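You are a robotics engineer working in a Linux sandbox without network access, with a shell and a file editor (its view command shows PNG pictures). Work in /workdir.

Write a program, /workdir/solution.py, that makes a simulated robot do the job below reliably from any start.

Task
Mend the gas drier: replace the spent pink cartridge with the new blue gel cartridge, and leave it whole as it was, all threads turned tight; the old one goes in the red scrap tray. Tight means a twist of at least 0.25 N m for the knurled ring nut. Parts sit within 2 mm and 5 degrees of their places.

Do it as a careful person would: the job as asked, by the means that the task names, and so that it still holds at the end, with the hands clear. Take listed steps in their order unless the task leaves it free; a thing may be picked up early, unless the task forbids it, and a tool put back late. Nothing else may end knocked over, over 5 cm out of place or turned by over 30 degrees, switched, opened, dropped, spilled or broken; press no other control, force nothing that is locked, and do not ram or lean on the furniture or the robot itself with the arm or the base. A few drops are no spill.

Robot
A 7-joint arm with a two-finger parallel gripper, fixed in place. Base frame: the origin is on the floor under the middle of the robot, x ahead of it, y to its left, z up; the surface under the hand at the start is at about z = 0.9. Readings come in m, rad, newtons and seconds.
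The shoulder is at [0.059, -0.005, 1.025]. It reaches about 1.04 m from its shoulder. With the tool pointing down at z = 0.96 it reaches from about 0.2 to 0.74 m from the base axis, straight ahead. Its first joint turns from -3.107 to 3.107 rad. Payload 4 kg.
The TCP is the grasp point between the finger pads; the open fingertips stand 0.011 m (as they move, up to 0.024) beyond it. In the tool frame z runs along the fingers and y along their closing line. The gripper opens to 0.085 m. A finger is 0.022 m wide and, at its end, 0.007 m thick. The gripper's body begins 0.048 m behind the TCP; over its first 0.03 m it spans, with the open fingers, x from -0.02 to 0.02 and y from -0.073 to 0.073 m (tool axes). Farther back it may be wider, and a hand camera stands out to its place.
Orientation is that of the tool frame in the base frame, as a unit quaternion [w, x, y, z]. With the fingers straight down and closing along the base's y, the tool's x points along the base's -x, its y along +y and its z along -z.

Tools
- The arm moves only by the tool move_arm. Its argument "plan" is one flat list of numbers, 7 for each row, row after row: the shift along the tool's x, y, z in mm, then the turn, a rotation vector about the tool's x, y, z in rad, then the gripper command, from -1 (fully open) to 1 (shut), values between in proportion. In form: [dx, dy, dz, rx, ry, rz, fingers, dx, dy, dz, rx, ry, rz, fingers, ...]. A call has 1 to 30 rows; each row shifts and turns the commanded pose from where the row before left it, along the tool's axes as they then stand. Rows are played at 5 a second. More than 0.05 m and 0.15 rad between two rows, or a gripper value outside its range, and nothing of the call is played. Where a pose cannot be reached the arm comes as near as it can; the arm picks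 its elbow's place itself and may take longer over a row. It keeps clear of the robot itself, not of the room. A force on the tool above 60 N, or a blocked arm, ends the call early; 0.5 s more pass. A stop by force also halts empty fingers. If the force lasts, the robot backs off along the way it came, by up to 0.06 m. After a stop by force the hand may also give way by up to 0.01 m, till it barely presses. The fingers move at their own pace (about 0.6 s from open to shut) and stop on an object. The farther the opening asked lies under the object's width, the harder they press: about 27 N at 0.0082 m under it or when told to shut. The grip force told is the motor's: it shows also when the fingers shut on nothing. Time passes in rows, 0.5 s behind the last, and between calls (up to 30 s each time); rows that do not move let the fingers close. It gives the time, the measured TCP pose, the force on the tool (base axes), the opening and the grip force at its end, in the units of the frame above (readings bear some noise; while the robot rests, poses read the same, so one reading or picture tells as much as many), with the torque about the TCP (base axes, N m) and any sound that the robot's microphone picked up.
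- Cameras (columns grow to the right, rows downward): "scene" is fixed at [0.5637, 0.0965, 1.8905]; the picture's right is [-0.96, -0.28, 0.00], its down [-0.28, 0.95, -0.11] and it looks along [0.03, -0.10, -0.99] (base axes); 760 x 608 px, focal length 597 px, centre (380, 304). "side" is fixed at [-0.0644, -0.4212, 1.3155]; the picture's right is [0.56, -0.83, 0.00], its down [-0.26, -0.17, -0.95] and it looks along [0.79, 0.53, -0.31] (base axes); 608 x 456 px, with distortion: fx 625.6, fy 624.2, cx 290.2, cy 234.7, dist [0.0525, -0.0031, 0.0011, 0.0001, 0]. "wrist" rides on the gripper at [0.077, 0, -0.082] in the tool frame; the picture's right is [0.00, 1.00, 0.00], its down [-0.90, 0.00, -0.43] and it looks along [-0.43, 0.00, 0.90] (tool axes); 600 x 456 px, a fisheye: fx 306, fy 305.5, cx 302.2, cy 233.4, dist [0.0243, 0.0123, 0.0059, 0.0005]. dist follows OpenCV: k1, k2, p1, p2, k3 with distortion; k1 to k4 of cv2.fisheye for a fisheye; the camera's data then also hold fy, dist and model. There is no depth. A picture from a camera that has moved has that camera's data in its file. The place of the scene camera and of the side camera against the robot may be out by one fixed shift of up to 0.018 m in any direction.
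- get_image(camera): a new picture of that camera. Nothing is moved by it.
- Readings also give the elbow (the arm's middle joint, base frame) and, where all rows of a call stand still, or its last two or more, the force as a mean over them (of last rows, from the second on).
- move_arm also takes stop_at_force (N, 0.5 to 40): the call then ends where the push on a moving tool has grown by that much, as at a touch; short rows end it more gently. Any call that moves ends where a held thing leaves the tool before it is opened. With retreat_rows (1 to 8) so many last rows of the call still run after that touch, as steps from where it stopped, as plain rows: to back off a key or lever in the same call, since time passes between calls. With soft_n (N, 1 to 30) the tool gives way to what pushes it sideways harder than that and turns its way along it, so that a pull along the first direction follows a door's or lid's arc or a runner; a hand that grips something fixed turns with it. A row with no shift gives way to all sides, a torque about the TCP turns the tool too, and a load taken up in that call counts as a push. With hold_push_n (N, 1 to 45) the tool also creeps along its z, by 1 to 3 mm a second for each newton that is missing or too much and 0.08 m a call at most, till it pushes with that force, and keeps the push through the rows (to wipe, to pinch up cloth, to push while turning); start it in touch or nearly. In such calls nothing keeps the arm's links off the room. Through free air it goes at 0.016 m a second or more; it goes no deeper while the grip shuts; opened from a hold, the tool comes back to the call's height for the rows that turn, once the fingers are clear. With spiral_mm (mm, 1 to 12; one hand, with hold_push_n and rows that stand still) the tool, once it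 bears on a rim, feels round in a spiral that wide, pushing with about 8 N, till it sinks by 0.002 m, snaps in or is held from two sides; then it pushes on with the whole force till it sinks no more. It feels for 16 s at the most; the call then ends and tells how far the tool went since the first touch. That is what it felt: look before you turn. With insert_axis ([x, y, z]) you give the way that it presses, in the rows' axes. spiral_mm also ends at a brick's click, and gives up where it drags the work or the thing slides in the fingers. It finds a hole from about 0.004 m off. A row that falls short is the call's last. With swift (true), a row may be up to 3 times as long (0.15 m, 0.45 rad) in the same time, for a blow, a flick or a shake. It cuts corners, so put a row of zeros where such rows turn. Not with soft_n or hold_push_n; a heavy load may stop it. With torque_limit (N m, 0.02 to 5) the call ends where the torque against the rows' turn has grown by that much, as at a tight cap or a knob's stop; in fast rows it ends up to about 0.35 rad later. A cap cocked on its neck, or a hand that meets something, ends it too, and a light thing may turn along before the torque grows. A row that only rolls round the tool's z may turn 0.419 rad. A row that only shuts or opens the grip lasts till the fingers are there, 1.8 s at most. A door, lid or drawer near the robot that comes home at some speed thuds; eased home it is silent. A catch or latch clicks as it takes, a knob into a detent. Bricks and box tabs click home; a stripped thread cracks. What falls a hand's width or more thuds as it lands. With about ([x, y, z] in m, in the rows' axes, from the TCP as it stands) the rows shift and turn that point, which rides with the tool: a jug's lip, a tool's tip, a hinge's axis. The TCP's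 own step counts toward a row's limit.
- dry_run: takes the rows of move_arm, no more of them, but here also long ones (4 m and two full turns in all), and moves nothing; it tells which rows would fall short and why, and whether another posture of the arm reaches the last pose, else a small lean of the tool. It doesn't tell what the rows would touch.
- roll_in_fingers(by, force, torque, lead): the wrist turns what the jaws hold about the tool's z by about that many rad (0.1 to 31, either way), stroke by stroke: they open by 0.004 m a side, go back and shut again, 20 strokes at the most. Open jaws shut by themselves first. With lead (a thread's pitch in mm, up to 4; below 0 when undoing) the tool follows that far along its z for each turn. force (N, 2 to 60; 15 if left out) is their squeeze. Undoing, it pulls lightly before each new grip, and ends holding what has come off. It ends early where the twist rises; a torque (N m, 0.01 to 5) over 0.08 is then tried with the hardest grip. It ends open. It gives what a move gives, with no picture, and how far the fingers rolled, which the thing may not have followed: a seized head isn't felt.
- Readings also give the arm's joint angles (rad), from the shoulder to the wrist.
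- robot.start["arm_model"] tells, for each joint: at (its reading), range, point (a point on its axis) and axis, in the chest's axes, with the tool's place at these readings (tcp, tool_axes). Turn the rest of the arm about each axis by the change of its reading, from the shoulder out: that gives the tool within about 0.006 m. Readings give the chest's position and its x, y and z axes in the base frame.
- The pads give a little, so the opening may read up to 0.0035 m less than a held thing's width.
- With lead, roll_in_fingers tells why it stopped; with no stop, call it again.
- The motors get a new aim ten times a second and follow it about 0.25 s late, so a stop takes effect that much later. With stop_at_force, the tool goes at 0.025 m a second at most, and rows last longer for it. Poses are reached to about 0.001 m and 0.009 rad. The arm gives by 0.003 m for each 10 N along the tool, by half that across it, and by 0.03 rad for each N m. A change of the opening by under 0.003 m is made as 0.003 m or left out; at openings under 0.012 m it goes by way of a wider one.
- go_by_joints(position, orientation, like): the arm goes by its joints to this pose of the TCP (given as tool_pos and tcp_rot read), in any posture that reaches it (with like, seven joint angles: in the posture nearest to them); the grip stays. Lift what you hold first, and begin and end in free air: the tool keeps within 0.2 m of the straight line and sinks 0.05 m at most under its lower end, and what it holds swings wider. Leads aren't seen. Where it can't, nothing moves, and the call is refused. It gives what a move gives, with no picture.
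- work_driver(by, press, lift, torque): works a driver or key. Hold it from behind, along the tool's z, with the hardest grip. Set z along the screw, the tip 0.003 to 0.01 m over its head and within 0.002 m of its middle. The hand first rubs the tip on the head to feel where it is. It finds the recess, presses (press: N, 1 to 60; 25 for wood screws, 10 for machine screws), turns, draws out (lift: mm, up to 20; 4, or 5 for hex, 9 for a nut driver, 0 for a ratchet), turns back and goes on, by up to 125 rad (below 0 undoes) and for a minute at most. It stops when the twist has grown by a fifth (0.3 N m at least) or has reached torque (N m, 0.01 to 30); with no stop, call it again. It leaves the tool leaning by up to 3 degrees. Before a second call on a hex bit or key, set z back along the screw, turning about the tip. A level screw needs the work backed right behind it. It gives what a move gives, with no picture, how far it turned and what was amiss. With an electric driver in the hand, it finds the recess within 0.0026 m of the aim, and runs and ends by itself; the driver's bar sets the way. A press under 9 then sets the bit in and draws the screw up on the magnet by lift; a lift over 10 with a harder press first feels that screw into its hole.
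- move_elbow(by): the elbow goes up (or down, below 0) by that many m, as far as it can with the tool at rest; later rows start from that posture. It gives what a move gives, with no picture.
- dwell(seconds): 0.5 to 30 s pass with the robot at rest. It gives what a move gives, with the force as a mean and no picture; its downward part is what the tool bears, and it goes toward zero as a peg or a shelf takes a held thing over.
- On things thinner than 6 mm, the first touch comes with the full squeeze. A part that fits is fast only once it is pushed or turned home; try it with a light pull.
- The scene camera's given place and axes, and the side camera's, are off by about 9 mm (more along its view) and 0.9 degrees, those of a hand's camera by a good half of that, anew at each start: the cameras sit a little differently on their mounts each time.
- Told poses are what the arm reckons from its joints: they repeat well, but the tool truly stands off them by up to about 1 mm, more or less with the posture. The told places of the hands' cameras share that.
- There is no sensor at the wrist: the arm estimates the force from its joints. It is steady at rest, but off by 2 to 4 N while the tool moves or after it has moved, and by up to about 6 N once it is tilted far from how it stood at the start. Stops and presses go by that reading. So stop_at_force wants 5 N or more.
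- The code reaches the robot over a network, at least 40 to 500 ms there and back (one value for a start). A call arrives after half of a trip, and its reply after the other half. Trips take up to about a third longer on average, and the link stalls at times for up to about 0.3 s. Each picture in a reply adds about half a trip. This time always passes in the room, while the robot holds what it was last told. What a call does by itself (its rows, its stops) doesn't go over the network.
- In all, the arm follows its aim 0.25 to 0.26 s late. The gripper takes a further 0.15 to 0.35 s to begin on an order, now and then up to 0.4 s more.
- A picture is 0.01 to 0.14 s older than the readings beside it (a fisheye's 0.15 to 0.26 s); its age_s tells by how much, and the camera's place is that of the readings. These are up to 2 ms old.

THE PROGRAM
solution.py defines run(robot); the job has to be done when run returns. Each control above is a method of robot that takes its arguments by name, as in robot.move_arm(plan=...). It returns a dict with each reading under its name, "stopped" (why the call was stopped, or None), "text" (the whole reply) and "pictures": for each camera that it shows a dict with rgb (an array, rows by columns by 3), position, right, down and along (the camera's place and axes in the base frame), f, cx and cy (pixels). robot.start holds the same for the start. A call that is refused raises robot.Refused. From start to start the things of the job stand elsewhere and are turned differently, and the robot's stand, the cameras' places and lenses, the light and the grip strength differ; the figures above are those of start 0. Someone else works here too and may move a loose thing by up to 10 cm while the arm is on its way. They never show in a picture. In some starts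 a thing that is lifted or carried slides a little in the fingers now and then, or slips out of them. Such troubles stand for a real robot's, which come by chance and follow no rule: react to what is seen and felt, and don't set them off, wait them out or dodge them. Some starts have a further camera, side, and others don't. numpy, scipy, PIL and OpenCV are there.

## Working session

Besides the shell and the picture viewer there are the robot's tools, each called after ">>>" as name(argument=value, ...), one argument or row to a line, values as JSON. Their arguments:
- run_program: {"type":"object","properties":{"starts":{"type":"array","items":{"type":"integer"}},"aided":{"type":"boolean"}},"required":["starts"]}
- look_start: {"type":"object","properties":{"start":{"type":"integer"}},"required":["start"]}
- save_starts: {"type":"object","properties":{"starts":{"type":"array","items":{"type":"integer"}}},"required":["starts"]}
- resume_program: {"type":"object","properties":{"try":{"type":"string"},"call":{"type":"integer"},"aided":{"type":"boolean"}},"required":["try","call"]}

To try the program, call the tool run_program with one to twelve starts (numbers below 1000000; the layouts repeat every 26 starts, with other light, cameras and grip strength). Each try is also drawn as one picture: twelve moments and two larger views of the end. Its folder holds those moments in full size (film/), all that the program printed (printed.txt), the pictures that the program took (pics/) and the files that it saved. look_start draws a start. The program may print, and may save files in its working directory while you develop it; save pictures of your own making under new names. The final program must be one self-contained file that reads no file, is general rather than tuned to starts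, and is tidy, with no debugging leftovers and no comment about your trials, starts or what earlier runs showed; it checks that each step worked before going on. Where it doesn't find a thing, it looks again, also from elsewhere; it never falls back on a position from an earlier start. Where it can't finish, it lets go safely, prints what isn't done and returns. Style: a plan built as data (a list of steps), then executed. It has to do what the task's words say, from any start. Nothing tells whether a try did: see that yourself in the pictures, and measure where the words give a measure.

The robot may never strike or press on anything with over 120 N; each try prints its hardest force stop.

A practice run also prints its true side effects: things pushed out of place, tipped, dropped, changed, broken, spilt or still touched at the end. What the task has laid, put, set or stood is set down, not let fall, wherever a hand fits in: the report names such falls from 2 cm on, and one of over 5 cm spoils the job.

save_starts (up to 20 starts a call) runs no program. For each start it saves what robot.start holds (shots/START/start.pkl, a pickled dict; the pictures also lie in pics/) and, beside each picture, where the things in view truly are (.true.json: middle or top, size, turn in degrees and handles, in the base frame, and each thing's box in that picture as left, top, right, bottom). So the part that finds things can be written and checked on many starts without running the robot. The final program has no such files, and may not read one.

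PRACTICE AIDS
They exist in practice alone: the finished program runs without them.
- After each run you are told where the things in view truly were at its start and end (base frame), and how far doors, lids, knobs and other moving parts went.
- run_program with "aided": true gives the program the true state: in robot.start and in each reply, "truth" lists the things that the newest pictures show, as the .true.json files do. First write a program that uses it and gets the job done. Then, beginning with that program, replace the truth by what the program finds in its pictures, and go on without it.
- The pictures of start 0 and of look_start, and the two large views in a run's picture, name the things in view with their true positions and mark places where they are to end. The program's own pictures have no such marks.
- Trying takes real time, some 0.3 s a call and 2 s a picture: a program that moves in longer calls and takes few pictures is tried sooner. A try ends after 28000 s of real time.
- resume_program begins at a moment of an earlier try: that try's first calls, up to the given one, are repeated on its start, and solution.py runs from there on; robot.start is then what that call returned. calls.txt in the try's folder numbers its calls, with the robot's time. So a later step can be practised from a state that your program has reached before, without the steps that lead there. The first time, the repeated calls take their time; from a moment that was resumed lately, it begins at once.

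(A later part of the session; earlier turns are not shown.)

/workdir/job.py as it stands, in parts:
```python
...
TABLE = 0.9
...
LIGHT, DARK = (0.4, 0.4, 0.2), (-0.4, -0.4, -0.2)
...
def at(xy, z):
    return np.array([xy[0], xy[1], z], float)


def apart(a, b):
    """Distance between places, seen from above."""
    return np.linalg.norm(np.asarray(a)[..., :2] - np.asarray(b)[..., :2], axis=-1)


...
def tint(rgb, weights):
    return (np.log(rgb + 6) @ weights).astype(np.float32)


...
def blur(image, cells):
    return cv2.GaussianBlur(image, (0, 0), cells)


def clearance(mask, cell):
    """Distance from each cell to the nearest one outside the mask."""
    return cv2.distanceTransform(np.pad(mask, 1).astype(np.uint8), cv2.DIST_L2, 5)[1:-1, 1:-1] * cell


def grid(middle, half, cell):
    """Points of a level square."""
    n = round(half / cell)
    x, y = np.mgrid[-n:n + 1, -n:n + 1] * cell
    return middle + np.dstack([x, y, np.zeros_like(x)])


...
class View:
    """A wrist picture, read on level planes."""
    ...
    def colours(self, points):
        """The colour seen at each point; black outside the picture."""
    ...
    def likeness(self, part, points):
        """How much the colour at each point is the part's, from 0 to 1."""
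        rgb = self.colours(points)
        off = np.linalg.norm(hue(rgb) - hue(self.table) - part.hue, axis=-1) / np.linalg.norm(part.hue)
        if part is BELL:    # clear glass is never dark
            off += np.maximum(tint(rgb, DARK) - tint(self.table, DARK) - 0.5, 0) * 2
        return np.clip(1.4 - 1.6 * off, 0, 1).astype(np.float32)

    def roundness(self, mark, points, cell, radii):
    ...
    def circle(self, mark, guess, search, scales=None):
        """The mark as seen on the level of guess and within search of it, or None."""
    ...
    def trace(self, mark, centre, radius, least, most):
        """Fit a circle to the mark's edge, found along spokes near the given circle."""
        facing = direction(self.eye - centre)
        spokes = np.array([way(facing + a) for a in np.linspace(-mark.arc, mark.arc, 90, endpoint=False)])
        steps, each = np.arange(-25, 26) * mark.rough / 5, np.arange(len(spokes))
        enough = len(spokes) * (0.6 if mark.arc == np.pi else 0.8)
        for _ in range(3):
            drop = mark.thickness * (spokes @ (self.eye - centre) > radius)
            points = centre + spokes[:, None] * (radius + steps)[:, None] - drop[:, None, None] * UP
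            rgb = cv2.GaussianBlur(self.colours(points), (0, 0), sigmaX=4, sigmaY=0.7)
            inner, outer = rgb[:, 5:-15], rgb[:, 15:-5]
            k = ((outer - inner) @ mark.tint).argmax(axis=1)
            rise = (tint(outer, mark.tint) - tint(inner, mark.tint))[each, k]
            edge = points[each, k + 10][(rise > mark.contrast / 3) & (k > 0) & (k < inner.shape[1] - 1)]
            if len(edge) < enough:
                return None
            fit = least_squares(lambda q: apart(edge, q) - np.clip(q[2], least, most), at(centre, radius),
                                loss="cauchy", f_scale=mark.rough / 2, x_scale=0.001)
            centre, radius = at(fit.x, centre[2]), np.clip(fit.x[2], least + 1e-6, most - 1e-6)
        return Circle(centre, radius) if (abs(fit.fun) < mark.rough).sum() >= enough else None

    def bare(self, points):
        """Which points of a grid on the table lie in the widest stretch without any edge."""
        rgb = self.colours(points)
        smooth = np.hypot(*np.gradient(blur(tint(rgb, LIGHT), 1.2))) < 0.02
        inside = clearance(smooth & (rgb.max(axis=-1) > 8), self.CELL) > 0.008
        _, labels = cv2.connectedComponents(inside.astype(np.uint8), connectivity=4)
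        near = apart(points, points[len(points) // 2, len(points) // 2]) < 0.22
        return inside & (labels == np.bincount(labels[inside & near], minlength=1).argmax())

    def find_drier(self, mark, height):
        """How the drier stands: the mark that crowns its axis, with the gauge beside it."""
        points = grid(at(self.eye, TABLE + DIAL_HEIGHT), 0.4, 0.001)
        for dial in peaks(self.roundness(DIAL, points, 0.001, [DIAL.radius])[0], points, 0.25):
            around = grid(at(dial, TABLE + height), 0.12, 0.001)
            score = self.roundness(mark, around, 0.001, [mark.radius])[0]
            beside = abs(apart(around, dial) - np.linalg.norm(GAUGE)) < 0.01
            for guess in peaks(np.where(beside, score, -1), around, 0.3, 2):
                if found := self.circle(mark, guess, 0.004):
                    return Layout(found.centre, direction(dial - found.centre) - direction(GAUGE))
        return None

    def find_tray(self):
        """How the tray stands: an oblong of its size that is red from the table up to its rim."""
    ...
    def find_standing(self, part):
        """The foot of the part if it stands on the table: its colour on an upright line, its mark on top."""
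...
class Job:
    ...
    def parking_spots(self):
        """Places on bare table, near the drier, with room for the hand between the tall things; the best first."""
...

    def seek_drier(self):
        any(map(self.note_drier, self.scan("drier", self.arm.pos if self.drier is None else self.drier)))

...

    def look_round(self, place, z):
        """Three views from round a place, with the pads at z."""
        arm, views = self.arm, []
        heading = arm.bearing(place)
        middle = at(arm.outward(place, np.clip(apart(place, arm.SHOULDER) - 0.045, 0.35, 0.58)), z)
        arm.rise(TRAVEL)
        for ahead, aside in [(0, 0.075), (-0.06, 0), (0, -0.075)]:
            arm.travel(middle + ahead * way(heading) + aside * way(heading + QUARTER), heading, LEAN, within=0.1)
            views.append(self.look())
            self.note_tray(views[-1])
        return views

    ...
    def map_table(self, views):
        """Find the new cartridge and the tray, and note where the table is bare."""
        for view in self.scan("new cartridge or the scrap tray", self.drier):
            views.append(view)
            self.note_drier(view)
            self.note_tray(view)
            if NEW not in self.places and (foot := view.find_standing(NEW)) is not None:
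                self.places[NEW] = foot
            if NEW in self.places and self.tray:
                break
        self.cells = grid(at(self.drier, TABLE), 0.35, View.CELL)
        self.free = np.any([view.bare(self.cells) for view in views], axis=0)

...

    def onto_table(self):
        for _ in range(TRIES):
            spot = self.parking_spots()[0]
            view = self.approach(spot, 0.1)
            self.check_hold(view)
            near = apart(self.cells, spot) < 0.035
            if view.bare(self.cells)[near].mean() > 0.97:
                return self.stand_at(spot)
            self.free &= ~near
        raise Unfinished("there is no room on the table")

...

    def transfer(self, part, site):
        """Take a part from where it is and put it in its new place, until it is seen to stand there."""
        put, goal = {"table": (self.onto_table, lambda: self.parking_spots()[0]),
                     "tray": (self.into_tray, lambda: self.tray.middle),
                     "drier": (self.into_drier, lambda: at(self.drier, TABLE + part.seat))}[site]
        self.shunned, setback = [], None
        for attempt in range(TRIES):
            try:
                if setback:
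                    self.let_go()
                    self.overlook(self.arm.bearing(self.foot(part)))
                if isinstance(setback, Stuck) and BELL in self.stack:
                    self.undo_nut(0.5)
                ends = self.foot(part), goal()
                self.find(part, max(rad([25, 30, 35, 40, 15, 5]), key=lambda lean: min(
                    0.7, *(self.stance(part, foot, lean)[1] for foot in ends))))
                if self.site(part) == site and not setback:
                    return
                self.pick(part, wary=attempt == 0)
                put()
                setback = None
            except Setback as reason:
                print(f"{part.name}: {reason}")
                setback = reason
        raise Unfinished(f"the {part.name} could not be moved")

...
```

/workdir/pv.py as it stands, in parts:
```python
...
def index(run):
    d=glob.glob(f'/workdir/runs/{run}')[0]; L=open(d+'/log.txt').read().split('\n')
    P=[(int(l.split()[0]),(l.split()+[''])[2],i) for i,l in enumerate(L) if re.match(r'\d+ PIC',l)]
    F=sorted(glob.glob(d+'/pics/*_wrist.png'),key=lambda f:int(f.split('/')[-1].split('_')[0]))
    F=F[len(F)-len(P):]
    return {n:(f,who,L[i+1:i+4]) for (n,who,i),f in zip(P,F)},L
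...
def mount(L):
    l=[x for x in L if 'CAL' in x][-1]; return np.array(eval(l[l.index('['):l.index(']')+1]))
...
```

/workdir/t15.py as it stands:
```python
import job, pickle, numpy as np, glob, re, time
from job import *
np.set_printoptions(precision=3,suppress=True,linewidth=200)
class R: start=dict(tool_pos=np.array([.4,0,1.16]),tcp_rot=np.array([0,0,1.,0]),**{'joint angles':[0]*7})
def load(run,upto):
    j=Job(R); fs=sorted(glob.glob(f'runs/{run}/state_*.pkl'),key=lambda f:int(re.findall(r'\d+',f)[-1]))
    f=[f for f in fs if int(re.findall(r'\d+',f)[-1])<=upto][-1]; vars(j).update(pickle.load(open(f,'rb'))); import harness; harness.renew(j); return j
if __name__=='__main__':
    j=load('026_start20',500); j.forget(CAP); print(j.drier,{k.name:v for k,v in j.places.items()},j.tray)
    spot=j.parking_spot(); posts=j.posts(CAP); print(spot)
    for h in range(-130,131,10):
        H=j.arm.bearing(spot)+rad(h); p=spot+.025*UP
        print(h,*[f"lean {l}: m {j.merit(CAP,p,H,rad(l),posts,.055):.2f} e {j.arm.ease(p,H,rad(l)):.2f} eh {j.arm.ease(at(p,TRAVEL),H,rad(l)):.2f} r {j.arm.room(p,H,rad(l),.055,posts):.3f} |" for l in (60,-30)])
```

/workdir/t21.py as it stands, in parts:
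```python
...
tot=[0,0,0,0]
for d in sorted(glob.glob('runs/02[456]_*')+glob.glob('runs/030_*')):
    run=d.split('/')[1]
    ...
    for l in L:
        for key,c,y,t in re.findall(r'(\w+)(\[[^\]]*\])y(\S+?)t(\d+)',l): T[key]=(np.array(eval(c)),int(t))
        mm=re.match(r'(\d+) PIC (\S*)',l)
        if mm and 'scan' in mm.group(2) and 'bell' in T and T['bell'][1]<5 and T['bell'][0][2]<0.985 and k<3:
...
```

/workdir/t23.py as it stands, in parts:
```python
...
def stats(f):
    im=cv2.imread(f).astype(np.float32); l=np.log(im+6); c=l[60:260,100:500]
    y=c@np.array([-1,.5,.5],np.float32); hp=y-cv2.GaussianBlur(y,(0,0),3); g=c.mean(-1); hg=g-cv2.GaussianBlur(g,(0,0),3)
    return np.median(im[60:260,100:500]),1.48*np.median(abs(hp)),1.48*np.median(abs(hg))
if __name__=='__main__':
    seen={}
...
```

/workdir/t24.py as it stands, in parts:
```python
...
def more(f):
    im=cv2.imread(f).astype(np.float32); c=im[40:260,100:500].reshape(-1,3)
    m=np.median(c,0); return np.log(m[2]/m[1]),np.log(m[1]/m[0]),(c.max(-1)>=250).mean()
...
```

View /workdir/v/m.png

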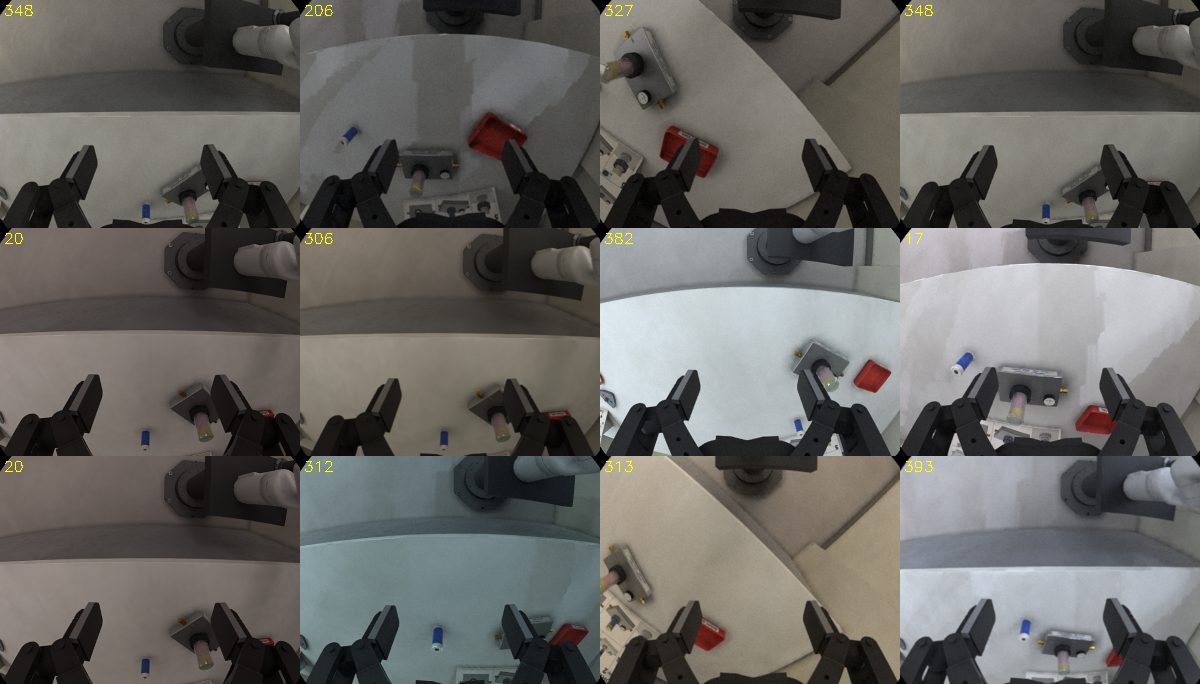

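```bash
cd /workdir && nproc && cat > t25.py <<'EOF'
import sys,re,glob,importlib,numpy as np,cv2,pv
from multiprocessing import Pool
from collections import defaultdict
cv2.setNumThreads(1)
job=importlib.import_module(sys.argv[1]); LEVELS=[float(x) for x in sys.argv[2].split(',')]
def degrade(pic,level,rng):
    if not level: return pic
    im=pic['rgb'].astype(np.float32); im*=72/np.median(im[60:260,100:500]); h,w,_=im.shape
    lum=cv2.GaussianBlur(rng.standard_normal((h,w)).astype(np.float32),(0,0),0.6); lum/=lum.std()
    ch=cv2.GaussianBlur(rng.standard_normal((h,w,3)).astype(np.float32),(0,0),1.0); ch-=ch.mean(-1,keepdims=True); ch/=ch.std()
    im+=level*np.sqrt(np.maximum(im,15)/72)*(3.0*lum[...,None]+1.3*ch)
    return dict(pic,rgb=np.clip(im,0,255).round())
def one(run):
    I,L=pv.index(run); m=pv.mount(L); rng=np.random.default_rng(0); out=[]; cal=False; pic=None; cnt=defaultdict(int)
    for l in L:
        if 'CAL' in l: cal=True
        mm=re.match(r'(\d+) PIC (\S*)',l)
        if mm: n,who=int(mm.group(1)),mm.group(2); continue
        mm=re.match(r'    circle (\w+) guess \[(.*?)\] -> (?:\[(.*?)\] r=(\S+)|None)',l)
        if not mm or 'look_round' in who or 'scan' in who: continue
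        mark=getattr(job,mm.group(1)); g=np.array(mm.group(2).split(),float); kind=mm.group(1)+(' cal' if not cal else '')
        if mm.group(3): c=np.array(mm.group(3).split(),float); r=float(mm.group(4))/1e3/mark.radius; sc=None if abs(r-1)<mark.spread else (r*.93,r*1.07)
        else: c=None; sc=None; kind+=' absent'
        cnt[kind]+=1
        if cnt[kind]>14: continue
        for lev in LEVELS:
            v=job.View(degrade(pv.load(I[n][0]),lev,rng),m if cal else np.zeros(6)); f=v.circle(mark,g if c is None else c+[.002,-.003,0],0.02,sc)
            out.append((kind,lev,None if f is None else 0 if c is None else job.apart(f.centre,c)*1e3,run,n))
    return out
if __name__=='__main__':
    runs=[d.split('/')[1] for d in sorted(glob.glob('runs/02[136]_*')+glob.glob('runs/030_*')+glob.glob('runs/03[7-9]_*'))]
    runs=[r for r in runs if glob.glob(f'runs/{r}/log.txt')]
    R=defaultdict(list)
    with Pool(4) as p:
        for o in p.map(one,runs):
            for k,lev,e,run,n in o: R[k,lev].append(e)
    for k in sorted({k for k,_ in R}):
        row=[]
        for lev in LEVELS:
            e=np.array([x for x in R[k,lev] if x is not None]); row.append(f"{len(e):3d}/{len(R[k,lev])}"+(f" e95 {np.percentile(e,95):.2f} max {e.max():.1f}" if len(e) and 'absent' not in k else ''))
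        print(f"{k:13s}",' | '.join(row))
EOF
python3 - <<'EOF'
import sys; sys.argv=['x','job','0']; sys.path.insert(0,'/workdir')
import os; os.chdir('/workdir')
import t25,t23,pv,cv2,numpy as np
I,L=pv.index('030_start20'); f=list(I.values())[0][0]
for lev in (1,1.5):
    cv2.imwrite('v/d.png',t25.degrade(pv.load(f),lev,np.random.default_rng(0))['rgb'][...,::-1].astype(np.uint8)); print(lev,t23.stats('v/d.png'))
print(t23.stats('runs/036_start206/pics/005_wrist.png'))
EOF
time OMP_NUM_THREADS=1 python3 t25.py job 0,1,1.5
```

```text
2
1 (np.float32(72.0), np.float32(0.02259013), np.float32(0.03801885))
1.5 (np.float32(72.0), np.float32(0.03330904), np.float32(0.056508686))
(np.float32(73.0), np.float32(0.020871907), np.float32(0.03655977))
DIAL cal       57/57 e95 0.06 max 0.1 |  56/57 e95 0.08 max 0.1 |  56/57 e95 0.10 max 0.1
DIAL cal absent   0/7 |   0/7 |   0/7
DISC          199/199 e95 0.06 max 0.1 | 199/199 e95 0.11 max 0.2 | 199/199 e95 0.15 max 0.2
DISC absent     0/20 |   0/20 |   0/20
DISC cal       64/64 e95 0.06 max 0.1 |  64/64 e95 0.16 max 0.2 |  63/64 e95 0.26 max 0.3
DOT           168/168 e95 0.06 max 0.1 | 168/168 e95 0.08 max 0.1 | 168/168 e95 0.09 max 0.1
DOT absent      0/25 |   0/25 |   0/25
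KNURL         142/142 e95 0.18 max 1.7 | 141/142 e95 0.36 max 1.9 | 141/142 e95 0.50 max 1.8
KNURL absent    0/21 |   1/21 |   0/21
SEAL           19/19 e95 0.06 max 0.1 |  19/19 e95 0.07 max 0.1 |  19/19 e95 0.09 max 0.1
real	1m14.083s
user	2m15.769s
sys	0m8.208s
```

```bash
cd /workdir && python3 - <<'EOF'
s=open('job.py').read()
def rep(a,b,n=1):
    global s
    assert s.count(a)==n,(a,s.count(a)); s=s.replace(a,b)
rep('''        enough = len(spokes) * (0.6 if mark.arc == np.pi else 0.8)
''','''        enough = len(spokes) * (0.6 if mark.arc == np.pi else 0.8)
        stray = max(mark.rough, 0.7 * np.linalg.norm(self.eye - centre) / self.picture["f"])   # coarser from afar
''')
rep('''sigmaX=4, sigmaY=0.7)''','''sigmaX=4, sigmaY=0.7 * (stray / mark.rough) ** 2)''')
rep('''f_scale=mark.rough / 2, x_scale=0.001)''','''f_scale=stray / 2, x_scale=0.001)''')
rep('''(abs(fit.fun) < mark.rough).sum()''','''(abs(fit.fun) < stray).sum()''')
open('job.py','w').write(s)
EOF
cat > t26.py <<'EOF'
from t25 import *
def one(run):
    I,L=pv.index(run); m=pv.mount(L); rng=np.random.default_rng(0); out=[]; T={}; k=0; cal=False
    for l in L:
        if 'CAL' in l: cal=True
        for key,c,y,t in re.findall(r'(\w+)(\[[^\]]*\])y(\S+?)t(\d+)',l): T[key]=(np.array(eval(c)),int(t))
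        mm=re.match(r'(\d+) PIC (\S*)(.*)',l)
        if not mm or 'survey' not in mm.group(2) or 'scan' not in mm.group(2) or k>1: continue
        k+=1; n=int(mm.group(1)); v0=job.View(pv.load(I[n][0]),m if cal else np.zeros(6))
        d0=v0.find_drier(job.DISC,.129); t0=v0.find_tray(); s0=v0.find_standing(job.NEW)
        cells=job.grid(job.at(v0.eye,.9),.35,.002); b0=v0.bare(cells)
        for lev in LEVELS:
            v=job.View(degrade(pv.load(I[n][0]),lev,rng),m if cal else np.zeros(6))
            d=v.find_drier(job.DISC,.129); out.append(('drier',lev,None if d is None else job.apart(d.middle,d0.middle)*1e3 if d0 else 0))
            t=v.find_tray(); out.append(('tray',lev,None if t is None else job.apart(t.middle,t0.middle)*1e3 if t0 else 0))
            s=v.find_standing(job.NEW); out.append(('new',lev,None if s is None else job.apart(s,s0)*1e3 if s0 is not None else 0))
            out.append(('bare lost %',lev,100-100*v.bare(cells).sum()/b0.sum()))
    return out
if __name__=='__main__':
    runs=[d.split('/')[1] for d in sorted(glob.glob('runs/02[1345]_*')+glob.glob('runs/030_*'))]
    runs=list({r.split('start')[1]:r for r in runs if glob.glob(f'runs/{r}/log.txt')}.values())
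    R=defaultdict(list)
    with Pool(2) as p:
        for o in p.map(one,runs):
            for k,lev,e in o: R[k,lev].append(e)
    for k in sorted({k for k,_ in R}):
        row=[]
        for lev in LEVELS:
            e=np.array([x for x in R[k,lev] if x is not None]); row.append(f"{len(e):3d}/{len(R[k,lev])}"+(f" e50 {np.median(e):.2f} max {e.max():.1f}" if len(e) else ''))
        print(f"{k:13s}",' | '.join(row))
EOF
python3 t22.py | head -10 | cut -c1-140;  OMP_NUM_THREADS=1 python3 t26.py job_v4 0,1,1.5; OMP_NUM_THREADS=1 python3 t26.py job 0,1,1.5
```

```text
000_wrist.png [ 0.298 -0.034  1.296] dial 0.38 disc 0.42 None [21, 693]
005_wrist.png [ 0.541 -0.052  1.361] dial 0.53 disc 0.59 Circle(centre=array([ 0.69 , -0.132,  1.029]), radius=np.float64(0.0118585681349814
008_wrist.png [ 0.516 -0.276  1.361] dial 0.47 disc 0.57 Circle(centre=array([ 0.693, -0.133,  1.029]), radius=np.float64(0.0120136989805423
012_wrist.png [0.565 0.171 1.361] dial 0.5 disc 0.48 None [12, 323, 231, 414]
016_wrist.png [ 0.46  -0.043  1.361] dial 0.5 disc 0.57 Circle(centre=array([ 0.692, -0.132,  1.029]), radius=np.float64(0.01150015970678062
020_wrist.png [ 0.67  -0.067  1.361] dial 0.49 disc 0.64 Circle(centre=array([ 0.69 , -0.13 ,  1.029]), radius=np.float64(0.0122247070746615
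024_wrist.png [ 0.327 -0.402  1.361] dial 0.36 disc 0.45 None [13, 557]
028_wrist.png [0.409 0.335 1.361] dial 0.45 disc 0.0 None [18, 559, 240, 425]
032_wrist.png [ 0.091 -0.482  1.361] dial 0.25 disc 0.0 None [978, 897, 653, 970]
036_wrist.png [0.196 0.464 1.361] dial 0.18 disc 0.0 None [457, 851, 431, 892]
bare lost %    28/28 e50 0.00 max 0.0 |  28/28 e50 30.94 max 75.1 |  28/28 e50 98.48 max 99.4
drier          25/28 e50 0.00 max 0.0 |  21/28 e50 0.24 max 0.5 |  19/28 e50 0.24 max 0.9
new            24/28 e50 0.00 max 0.0 |  23/28 e50 0.08 max 0.3 |   0/28
tray           26/28 e50 0.00 max 0.0 |  26/28 e50 0.20 max 0.7 |  26/28 e50 0.21 max 0.4
bare lost %    28/28 e50 0.00 max 0.0 |  28/28 e50 30.94 max 75.1 |  28/28 e50 98.48 max 99.4
drier          25/28 e50 0.00 max 0.0 |  25/28 e50 0.21 max 0.5 |  23/28 e50 0.23 max 0.6
new            27/28 e50 0.00 max 0.0 |  24/28 e50 0.09 max 0.5 |   0/28
tray           26/28 e50 0.00 max 0.0 |  26/28 e50 0.20 max 0.7 |  26/28 e50 0.21 max 0.4
```

```bash
cd /workdir && python3 - <<'EOF'
s=open('job.py').read()
def rep(a,b,n=1):
    global s
    assert s.count(a)==n,(a,s.count(a)); s=s.replace(a,b)
rep('''        rgb = self.colours(points)
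        smooth = np.hypot(*np.gradient(blur(tint(rgb, LIGHT), 1.2))) < 0.02
        inside = clearance(smooth & (rgb.max(axis=-1) > 8), self.CELL) > 0.008
        _, labels = cv2.connectedComponents(inside.astype(np.uint8), connectivity=4)
        near = apart(points, points[len(points) // 2, len(points) // 2]) < 0.22
''','''        rgb, near = self.colours(points), apart(points, points[len(points) // 2, len(points) // 2]) < 0.22

        def edges(cells):
            return cells * np.hypot(*np.gradient(blur(tint(rgb, LIGHT), cells)))

        grain = np.median(edges(1.2)[near])
        smooth = edges(1.2 * np.clip(grain / 0.005, 1, 2.5)) < 0.024
        inside = clearance(smooth & (rgb.max(axis=-1) > 8), self.CELL) > 0.008
        _, labels = cv2.connectedComponents(inside.astype(np.uint8), connectivity=4)
''')
open('job.py','w').write(s)
EOF
OMP_NUM_THREADS=1 python3 t26.py job 0,1,1.5
cat > t27.py <<'EOF'
import pv,glob,sys,cv2,numpy as np,job,job_v4
from job import *
F=sorted(glob.glob('runs/036_start206/pics/*_wrist.png'))[1:3]+[sorted(glob.glob(f'runs/{r}/pics/*_wrist.png'))[k] for r,k in [('*_start17',1),('035_start202',1)]]; cols=[]
for f in F:
    col=[]
    for J in (job_v4,job):
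        v=J.View(pv.load(f),np.zeros(6)); P=grid(at(v.eye,TABLE),.3,.002); rgb=v.colours(P); im=np.clip(rgb[...,::-1]*130/np.median(rgb),0,255); im[v.bare(P),1]*=1.35; col.append(np.clip(im,0,255))
    print(np.median((1.2*np.hypot(*np.gradient(blur(tint(rgb,LIGHT),1.2))))[apart(P,v.eye)<.22]))
    cols.append(np.vstack(col))
cv2.imwrite('v/m.png',np.hstack(cols).astype(np.uint8))
EOF
python3 t27.py
```

```text
bare lost %    28/28 e50 0.00 max 0.0 |  28/28 e50 11.17 max 73.5 |  28/28 e50 17.59 max 74.1
drier          25/28 e50 0.00 max 0.0 |  25/28 e50 0.21 max 0.5 |  23/28 e50 0.23 max 0.6
new            27/28 e50 0.00 max 0.0 |  26/28 e50 0.10 max 1.2 |  24/28 e50 0.13 max 0.6
tray           26/28 e50 0.00 max 0.0 |  26/28 e50 0.20 max 0.7 |  26/28 e50 0.21 max 0.4
0.011808224
0.006572459
0.006267605
0.0056622624
```

View /workdir/v/m.png

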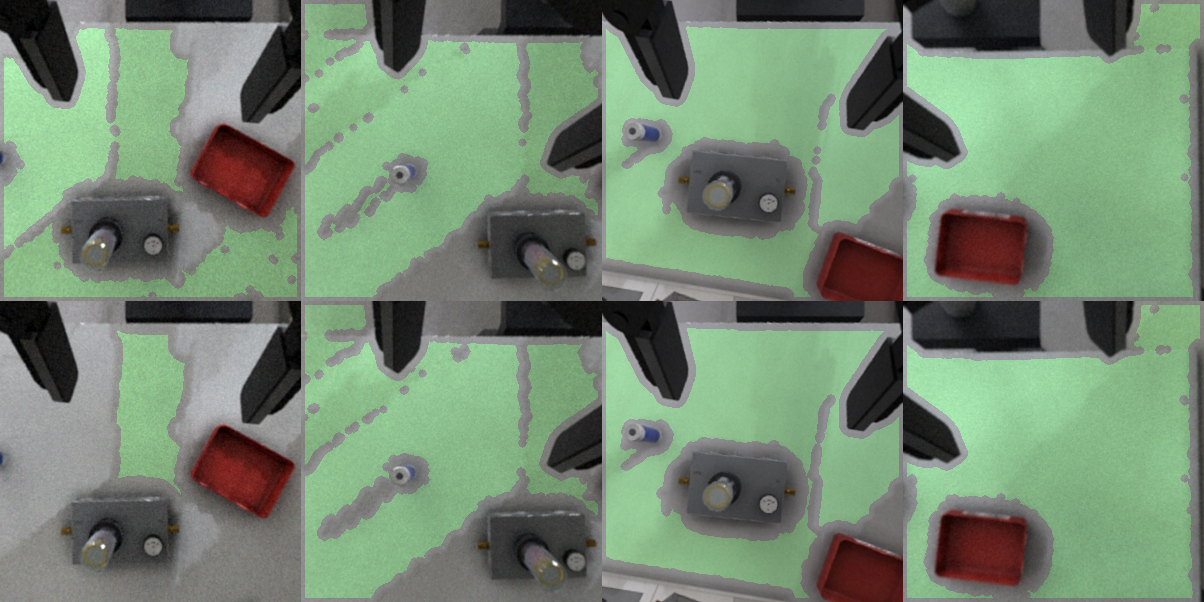

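```bash
cd /workdir && python3 - <<'EOF'
s=open('job.py').read()
def rep(a,b,n=1):
    global s
    assert s.count(a)==n,(a,s.count(a)); s=s.replace(a,b)
a=s.index('    def bare(self, points):'); b=s.index('    def find_drier')
s=s[:a]+'''    def edges(self, points):
        """The step in brightness at each point of a grid; a grainy picture is smoothed more."""
        rgb = self.colours(points)
        seen = rgb.max(axis=-1) > 8

        def steps(cells):
            return 2.5 * cells * np.hypot(*np.gradient(blur(tint(rgb, LIGHT), cells)))

        grain = np.percentile(steps(1.2)[seen], 25)
        return np.where(seen, steps(1.2 * np.clip(grain / 0.01, 1, 2.5)), np.inf)

    def bare(self, points):
        """Which points of a grid on the table lie in the widest stretch without any edge."""
        inside = clearance(self.edges(points) < 0.06, self.CELL) > 0.008
        _, labels = cv2.connectedComponents(inside.astype(np.uint8), connectivity=4)
        near = apart(points, points[len(points) // 2, len(points) // 2]) < 0.22
        return inside & (labels == np.bincount(labels[inside & near], minlength=1).argmax())

'''+s[b:]
rep('''            near = apart(self.cells, spot) < 0.035
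            if view.bare(self.cells)[near].mean() > 0.97:
''','''            near = apart(self.cells, spot) < 0.04
            if view.edges(self.cells)[near].max() < 0.25:       # nothing there but shadows
''')
open('job.py','w').write(s)
EOF
OMP_NUM_THREADS=1 python3 t26.py job 0,1,1.5; python3 t27.py >/dev/null
cat > t28.py <<'EOF'
from t25 import *
from job import *
rng=np.random.default_rng(0); A=[];B=defaultdict(list)
for d in sorted(glob.glob('runs/02[1345]_*')+glob.glob('runs/030_*')+glob.glob('runs/03[7-9]_*')):
    run=d.split('/')[1]
    if not glob.glob(d+'/log.txt'): continue
    I,L=pv.index(run); m=pv.mount(L); spot=None; T={}
    for l in L:
        for key,c,y,t in re.findall(r'(\w+)(\[[^\]]*\])y(\S+?)t(\d+)',l): T[key]=np.array(eval(c))
        mm=re.match(r'    parking_spots? \[(.*?)\]',l)
        if mm: spot=np.array(mm.group(1).split(),float)
        mm=re.match(r'(\d+) PIC (\S*)',l)
        if mm and 'onto_table' in mm.group(2):
            cells=grid(at(T['base'],TABLE),.35,.002)
            E=[View(degrade(pv.load(I[int(mm.group(1))][0]),lev,rng),m).edges(cells) for lev in (0,1.5)]
            A.append([e[apart(cells,spot)<.04].max() for e in E])
        if mm and 'scan' in mm.group(2) and 'transfer' in mm.group(2):
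            v=View(pv.load(I[int(mm.group(1))][0]),m); cells=grid(at(v.eye,TABLE),.35,.002); e=v.edges(cells)
            for k in('cap','blue','bell'):
                if k in T and T[k][2]<.95 and apart(T[k],v.eye)<.15: B[k].append(e[apart(cells,T[k])<.03].max())
print(np.sort(np.array(A)[:,0]).round(2),np.sort(np.array(A)[:,1]).round(2)[-8:]); print({k:np.sort(v).round(2)[:4] for k,v in B.items()})
EOF
python3 t28.py job 0
```

```text
bare lost %    28/28 e50 0.00 max 0.0 |  28/28 e50 10.82 max 73.8 |  28/28 e50 19.51 max 76.0
drier          25/28 e50 0.00 max 0.0 |  25/28 e50 0.21 max 0.5 |  23/28 e50 0.23 max 0.6
new            27/28 e50 0.00 max 0.0 |  26/28 e50 0.10 max 1.2 |  24/28 e50 0.13 max 0.6
tray           26/28 e50 0.00 max 0.0 |  26/28 e50 0.20 max 0.7 |  26/28 e50 0.21 max 0.4Traceback (most recent call last):
  File "/workdir/t28.py", line 14, in <module>
    cells=grid(at(T['base'],TABLE),.35,.002)
                  ~^^^^^^^^
KeyError: 'base'
```

View /workdir/v/m.png

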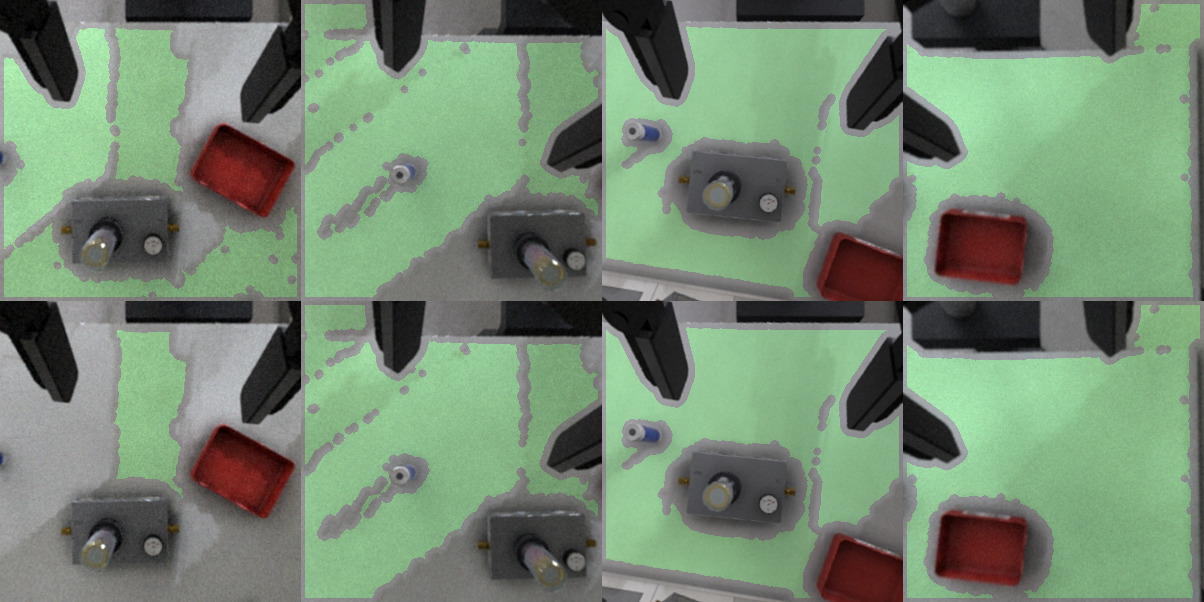

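```bash
cd /workdir && python3 - <<'EOF'
s=open('job.py').read()
def rep(a,b,n=1):
    global s
    assert s.count(a)==n,(a,s.count(a)); s=s.replace(a,b)
a=s.index('    def edges(self, points):'); b=s.index('    def find_drier')
s=s[:a]+'''    def edges(self, points):
        """The step in brightness at each point of a grid, without limit on dark things. Grain is smoothed away."""
        shade = tint(self.colours(points), LIGHT)
        bright = shade > tint(self.table, LIGHT) - 0.6

        def steps(cells):
            return 2.5 * cells * np.hypot(*np.gradient(blur(shade, cells)))

        grain = np.percentile(steps(1.2)[bright], 25) if bright.any() else 0
        return np.where(bright, steps(1.2 * np.clip(grain / 0.01, 1, 2.5)), np.inf)

    def bare(self, points):
        """Which points of a grid are well away from any edge."""
        return clearance(self.edges(points) < 0.06, self.CELL) > 0.008

    def bare_round(self, points, place):
        """Which points of a grid lie in a bare stretch that borders on the thing at a place."""
        bare = self.bare(points)
        _, labels = cv2.connectedComponents(bare.astype(np.uint8), connectivity=4)
        return bare & np.isin(labels, labels[apart(points, place) < 0.12])

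'''+s[b:]
rep('''np.any([view.bare(self.cells) for view in views], axis=0)''','''np.any([view.bare_round(self.cells, self.drier) for view in views], axis=0)''')
open('job.py','w').write(s)
t=open('t28.py').read().replace("grid(at(T['base'],TABLE),.35,.002)","grid(at(spot,TABLE),.35,.002)"); open('t28.py','w').write(t)
EOF
OMP_NUM_THREADS=1 python3 t26.py job 0,1,1.5 | tail -3; python3 t28.py job 0
cat > t29.py <<'EOF'
from t25 import *
from job import *
import job_v4
from t15 import load
runs=[d.split('/')[1] for d in sorted(glob.glob('runs/02[1345]_*')+glob.glob('runs/030_*'))]
runs=list({r.split('start')[1]:r for r in runs if glob.glob(f'runs/{r}/log.txt')}.values())[:12]; ims=[]
for run in runs:
    I,L=pv.index(run); m=pv.mount(L); j=load(run,40); P=[pv.load(f) for n,(f,who,_) in I.items() if 'survey' in who and 'seek_drier' not in who]
    V=[View(p,m) for p in P]; old=j.parking_spots()[0]; oldfree=j.free
    j.free=np.any([v.bare_round(j.cells,j.drier) for v in V],axis=0); S=j.parking_spots()
    im=V[-1].colours(j.cells)[...,::-1].copy(); im*=130/np.median(V[-1].table); im[j.free,1]*=1.4; im[j.free&~oldfree,0]=255; im=np.clip(im,0,255).astype(np.uint8)
    for k,s in enumerate(S): u=((s-j.cells[0,0])/.002).astype(int); cv2.circle(im,(u[1],u[0]),4,(0,0,255 if k==0 else 120),-1)
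    print(run[-8:],int(apart(old,S[0])*1e3),end='; '); ims.append(cv2.resize(im,(290,290),interpolation=cv2.INTER_AREA))
cv2.imwrite('v/m.png',np.vstack([np.hstack(ims[i:i+4]) for i in (0,4,8)]))
EOF
python3 t29.py job 0
```

```text
drier          25/28 e50 0.00 max 0.0 |  25/28 e50 0.21 max 0.5 |  23/28 e50 0.23 max 0.6
new            27/28 e50 0.00 max 0.0 |  27/28 e50 0.10 max 1.2 |  25/28 e50 0.14 max 1.3
tray           26/28 e50 0.00 max 0.0 |  26/28 e50 0.20 max 0.7 |  26/28 e50 0.21 max 0.4
[0.01 0.01 0.01 0.01 0.01 0.02 0.02 0.02 0.02 0.02 0.02 0.02 0.02 0.02
 0.02 0.02 0.02 0.02 0.02 0.02 0.02 0.02 0.02 0.02 0.02 0.02 0.02 0.02
 0.02 0.02 0.03 0.03 0.03 0.03 0.03 0.03 0.03 0.03 0.03 0.03 0.03 0.04
 0.04 0.1  0.11 0.68  inf  inf  inf  inf  inf] [0.26 0.41 0.72  inf  inf  inf  inf  inf]
{'cap': array([0.24, 0.35, 0.36, 0.36], dtype=float32), 'bell': array([0.37, 0.38, 0.4 , 0.4 ], dtype=float32), 'blue': array([0.75,  inf,  inf,  inf], dtype=float32)}
start101 14; start105 0; _start15 0; _start21 0; _start10 0; _start11 0; _start12 0; _start13 4; _start14 0; 4_start9 0; _start20 0; _start22 0; 
```

View /workdir/v/m.png

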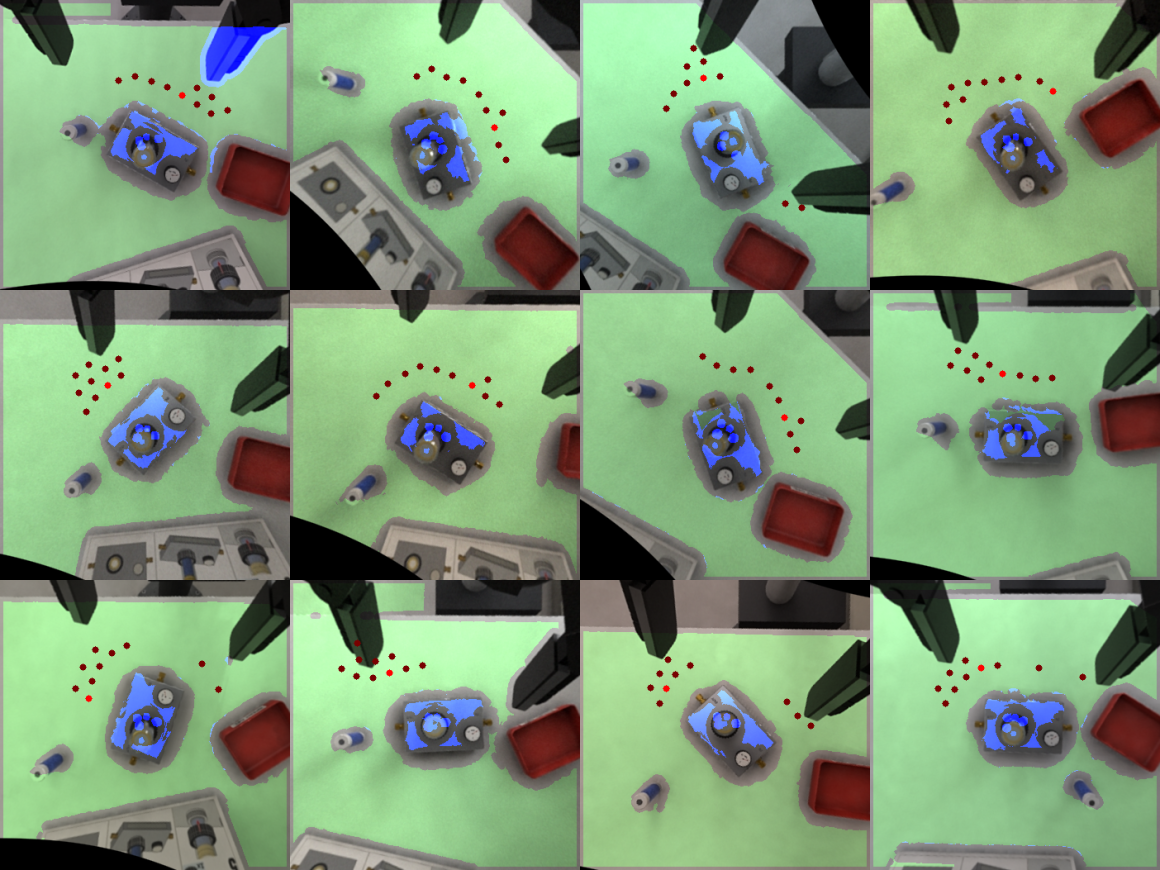

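```bash
cd /workdir; wc -l job.py solution.py; diff solution.py job.py; cat t28.py
```

```text
  1217 job.py
  1204 solution.py
  2421 total
256a257
>         stray = max(mark.rough, 0.7 * np.linalg.norm(self.eye - centre) / self.picture["f"])   # coarser from afar
260c261
<             rgb = cv2.GaussianBlur(self.colours(points), (0, 0), sigmaX=4, sigmaY=0.7)
---
>             rgb = cv2.GaussianBlur(self.colours(points), (0, 0), sigmaX=4, sigmaY=0.7 * (stray / mark.rough) ** 2)
268c269
<                                 loss="cauchy", f_scale=mark.rough / 2, x_scale=0.001)
---
>                                 loss="cauchy", f_scale=stray / 2, x_scale=0.001)
270c271,282
<         return Circle(centre, radius) if (abs(fit.fun) < mark.rough).sum() >= enough else None
---
>         return Circle(centre, radius) if (abs(fit.fun) < stray).sum() >= enough else None
> 
>     def edges(self, points):
>         """The step in brightness at each point of a grid, without limit on dark things. Grain is smoothed away."""
>         shade = tint(self.colours(points), LIGHT)
>         bright = shade > tint(self.table, LIGHT) - 0.6
> 
>         def steps(cells):
>             return 2.5 * cells * np.hypot(*np.gradient(blur(shade, cells)))
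> 
>         grain = np.percentile(steps(1.2)[bright], 25) if bright.any() else 0
>         return np.where(bright, steps(1.2 * np.clip(grain / 0.01, 1, 2.5)), np.inf)
273,279c285,292
<         """Which points of a grid on the table lie in the widest stretch without any edge."""
<         rgb = self.colours(points)
<         smooth = np.hypot(*np.gradient(blur(tint(rgb, LIGHT), 1.2))) < 0.02
<         inside = clearance(smooth & (rgb.max(axis=-1) > 8), self.CELL) > 0.008
<         _, labels = cv2.connectedComponents(inside.astype(np.uint8), connectivity=4)
<         near = apart(points, points[len(points) // 2, len(points) // 2]) < 0.22
<         return inside & (labels == np.bincount(labels[inside & near], minlength=1).argmax())
---
>         """Which points of a grid are well away from any edge."""
>         return clearance(self.edges(points) < 0.06, self.CELL) > 0.008
> 
>     def bare_round(self, points, place):
>         """Which points of a grid lie in a bare stretch that borders on the thing at a place."""
>         bare = self.bare(points)
>         _, labels = cv2.connectedComponents(bare.astype(np.uint8), connectivity=4)
>         return bare & np.isin(labels, labels[apart(points, place) < 0.12])
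766c779
<         self.free = np.any([view.bare(self.cells) for view in views], axis=0)
---
>         self.free = np.any([view.bare_round(self.cells, self.drier) for view in views], axis=0)
888,889c901,902
<             near = apart(self.cells, spot) < 0.035
<             if view.bare(self.cells)[near].mean() > 0.97:
---
>             near = apart(self.cells, spot) < 0.04
>             if view.edges(self.cells)[near].max() < 0.25:       # nothing there but shadows
from t25 import *
from job import *
rng=np.random.default_rng(0); A=[];B=defaultdict(list)
for d in sorted(glob.glob('runs/02[1345]_*')+glob.glob('runs/030_*')+glob.glob('runs/03[7-9]_*')):
    run=d.split('/')[1]
    if not glob.glob(d+'/log.txt'): continue
    I,L=pv.index(run); m=pv.mount(L); spot=None; T={}
    for l in L:
        for key,c,y,t in re.findall(r'(\w+)(\[[^\]]*\])y(\S+?)t(\d+)',l): T[key]=np.array(eval(c))
        mm=re.match(r'    parking_spots? \[(.*?)\]',l)
        if mm: spot=np.array(mm.group(1).split(),float)
        mm=re.match(r'(\d+) PIC (\S*)',l)
        if mm and 'onto_table' in mm.group(2):
            cells=grid(at(spot,TABLE),.35,.002)
            E=[View(degrade(pv.load(I[int(mm.group(1))][0]),lev,rng),m).edges(cells) for lev in (0,1.5)]
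            A.append([e[apart(cells,spot)<.04].max() for e in E])
        if mm and 'scan' in mm.group(2) and 'transfer' in mm.group(2):
            v=View(pv.load(I[int(mm.group(1))][0]),m); cells=grid(at(v.eye,TABLE),.35,.002); e=v.edges(cells)
            for k in('cap','blue','bell'):
                if k in T and T[k][2]<.95 and apart(T[k],v.eye)<.15: B[k].append(e[apart(cells,T[k])<.03].max())
print(np.sort(np.array(A)[:,0]).round(2),np.sort(np.array(A)[:,1]).round(2)[-8:]); print({k:np.sort(v).round(2)[:4] for k,v in B.items()})
```

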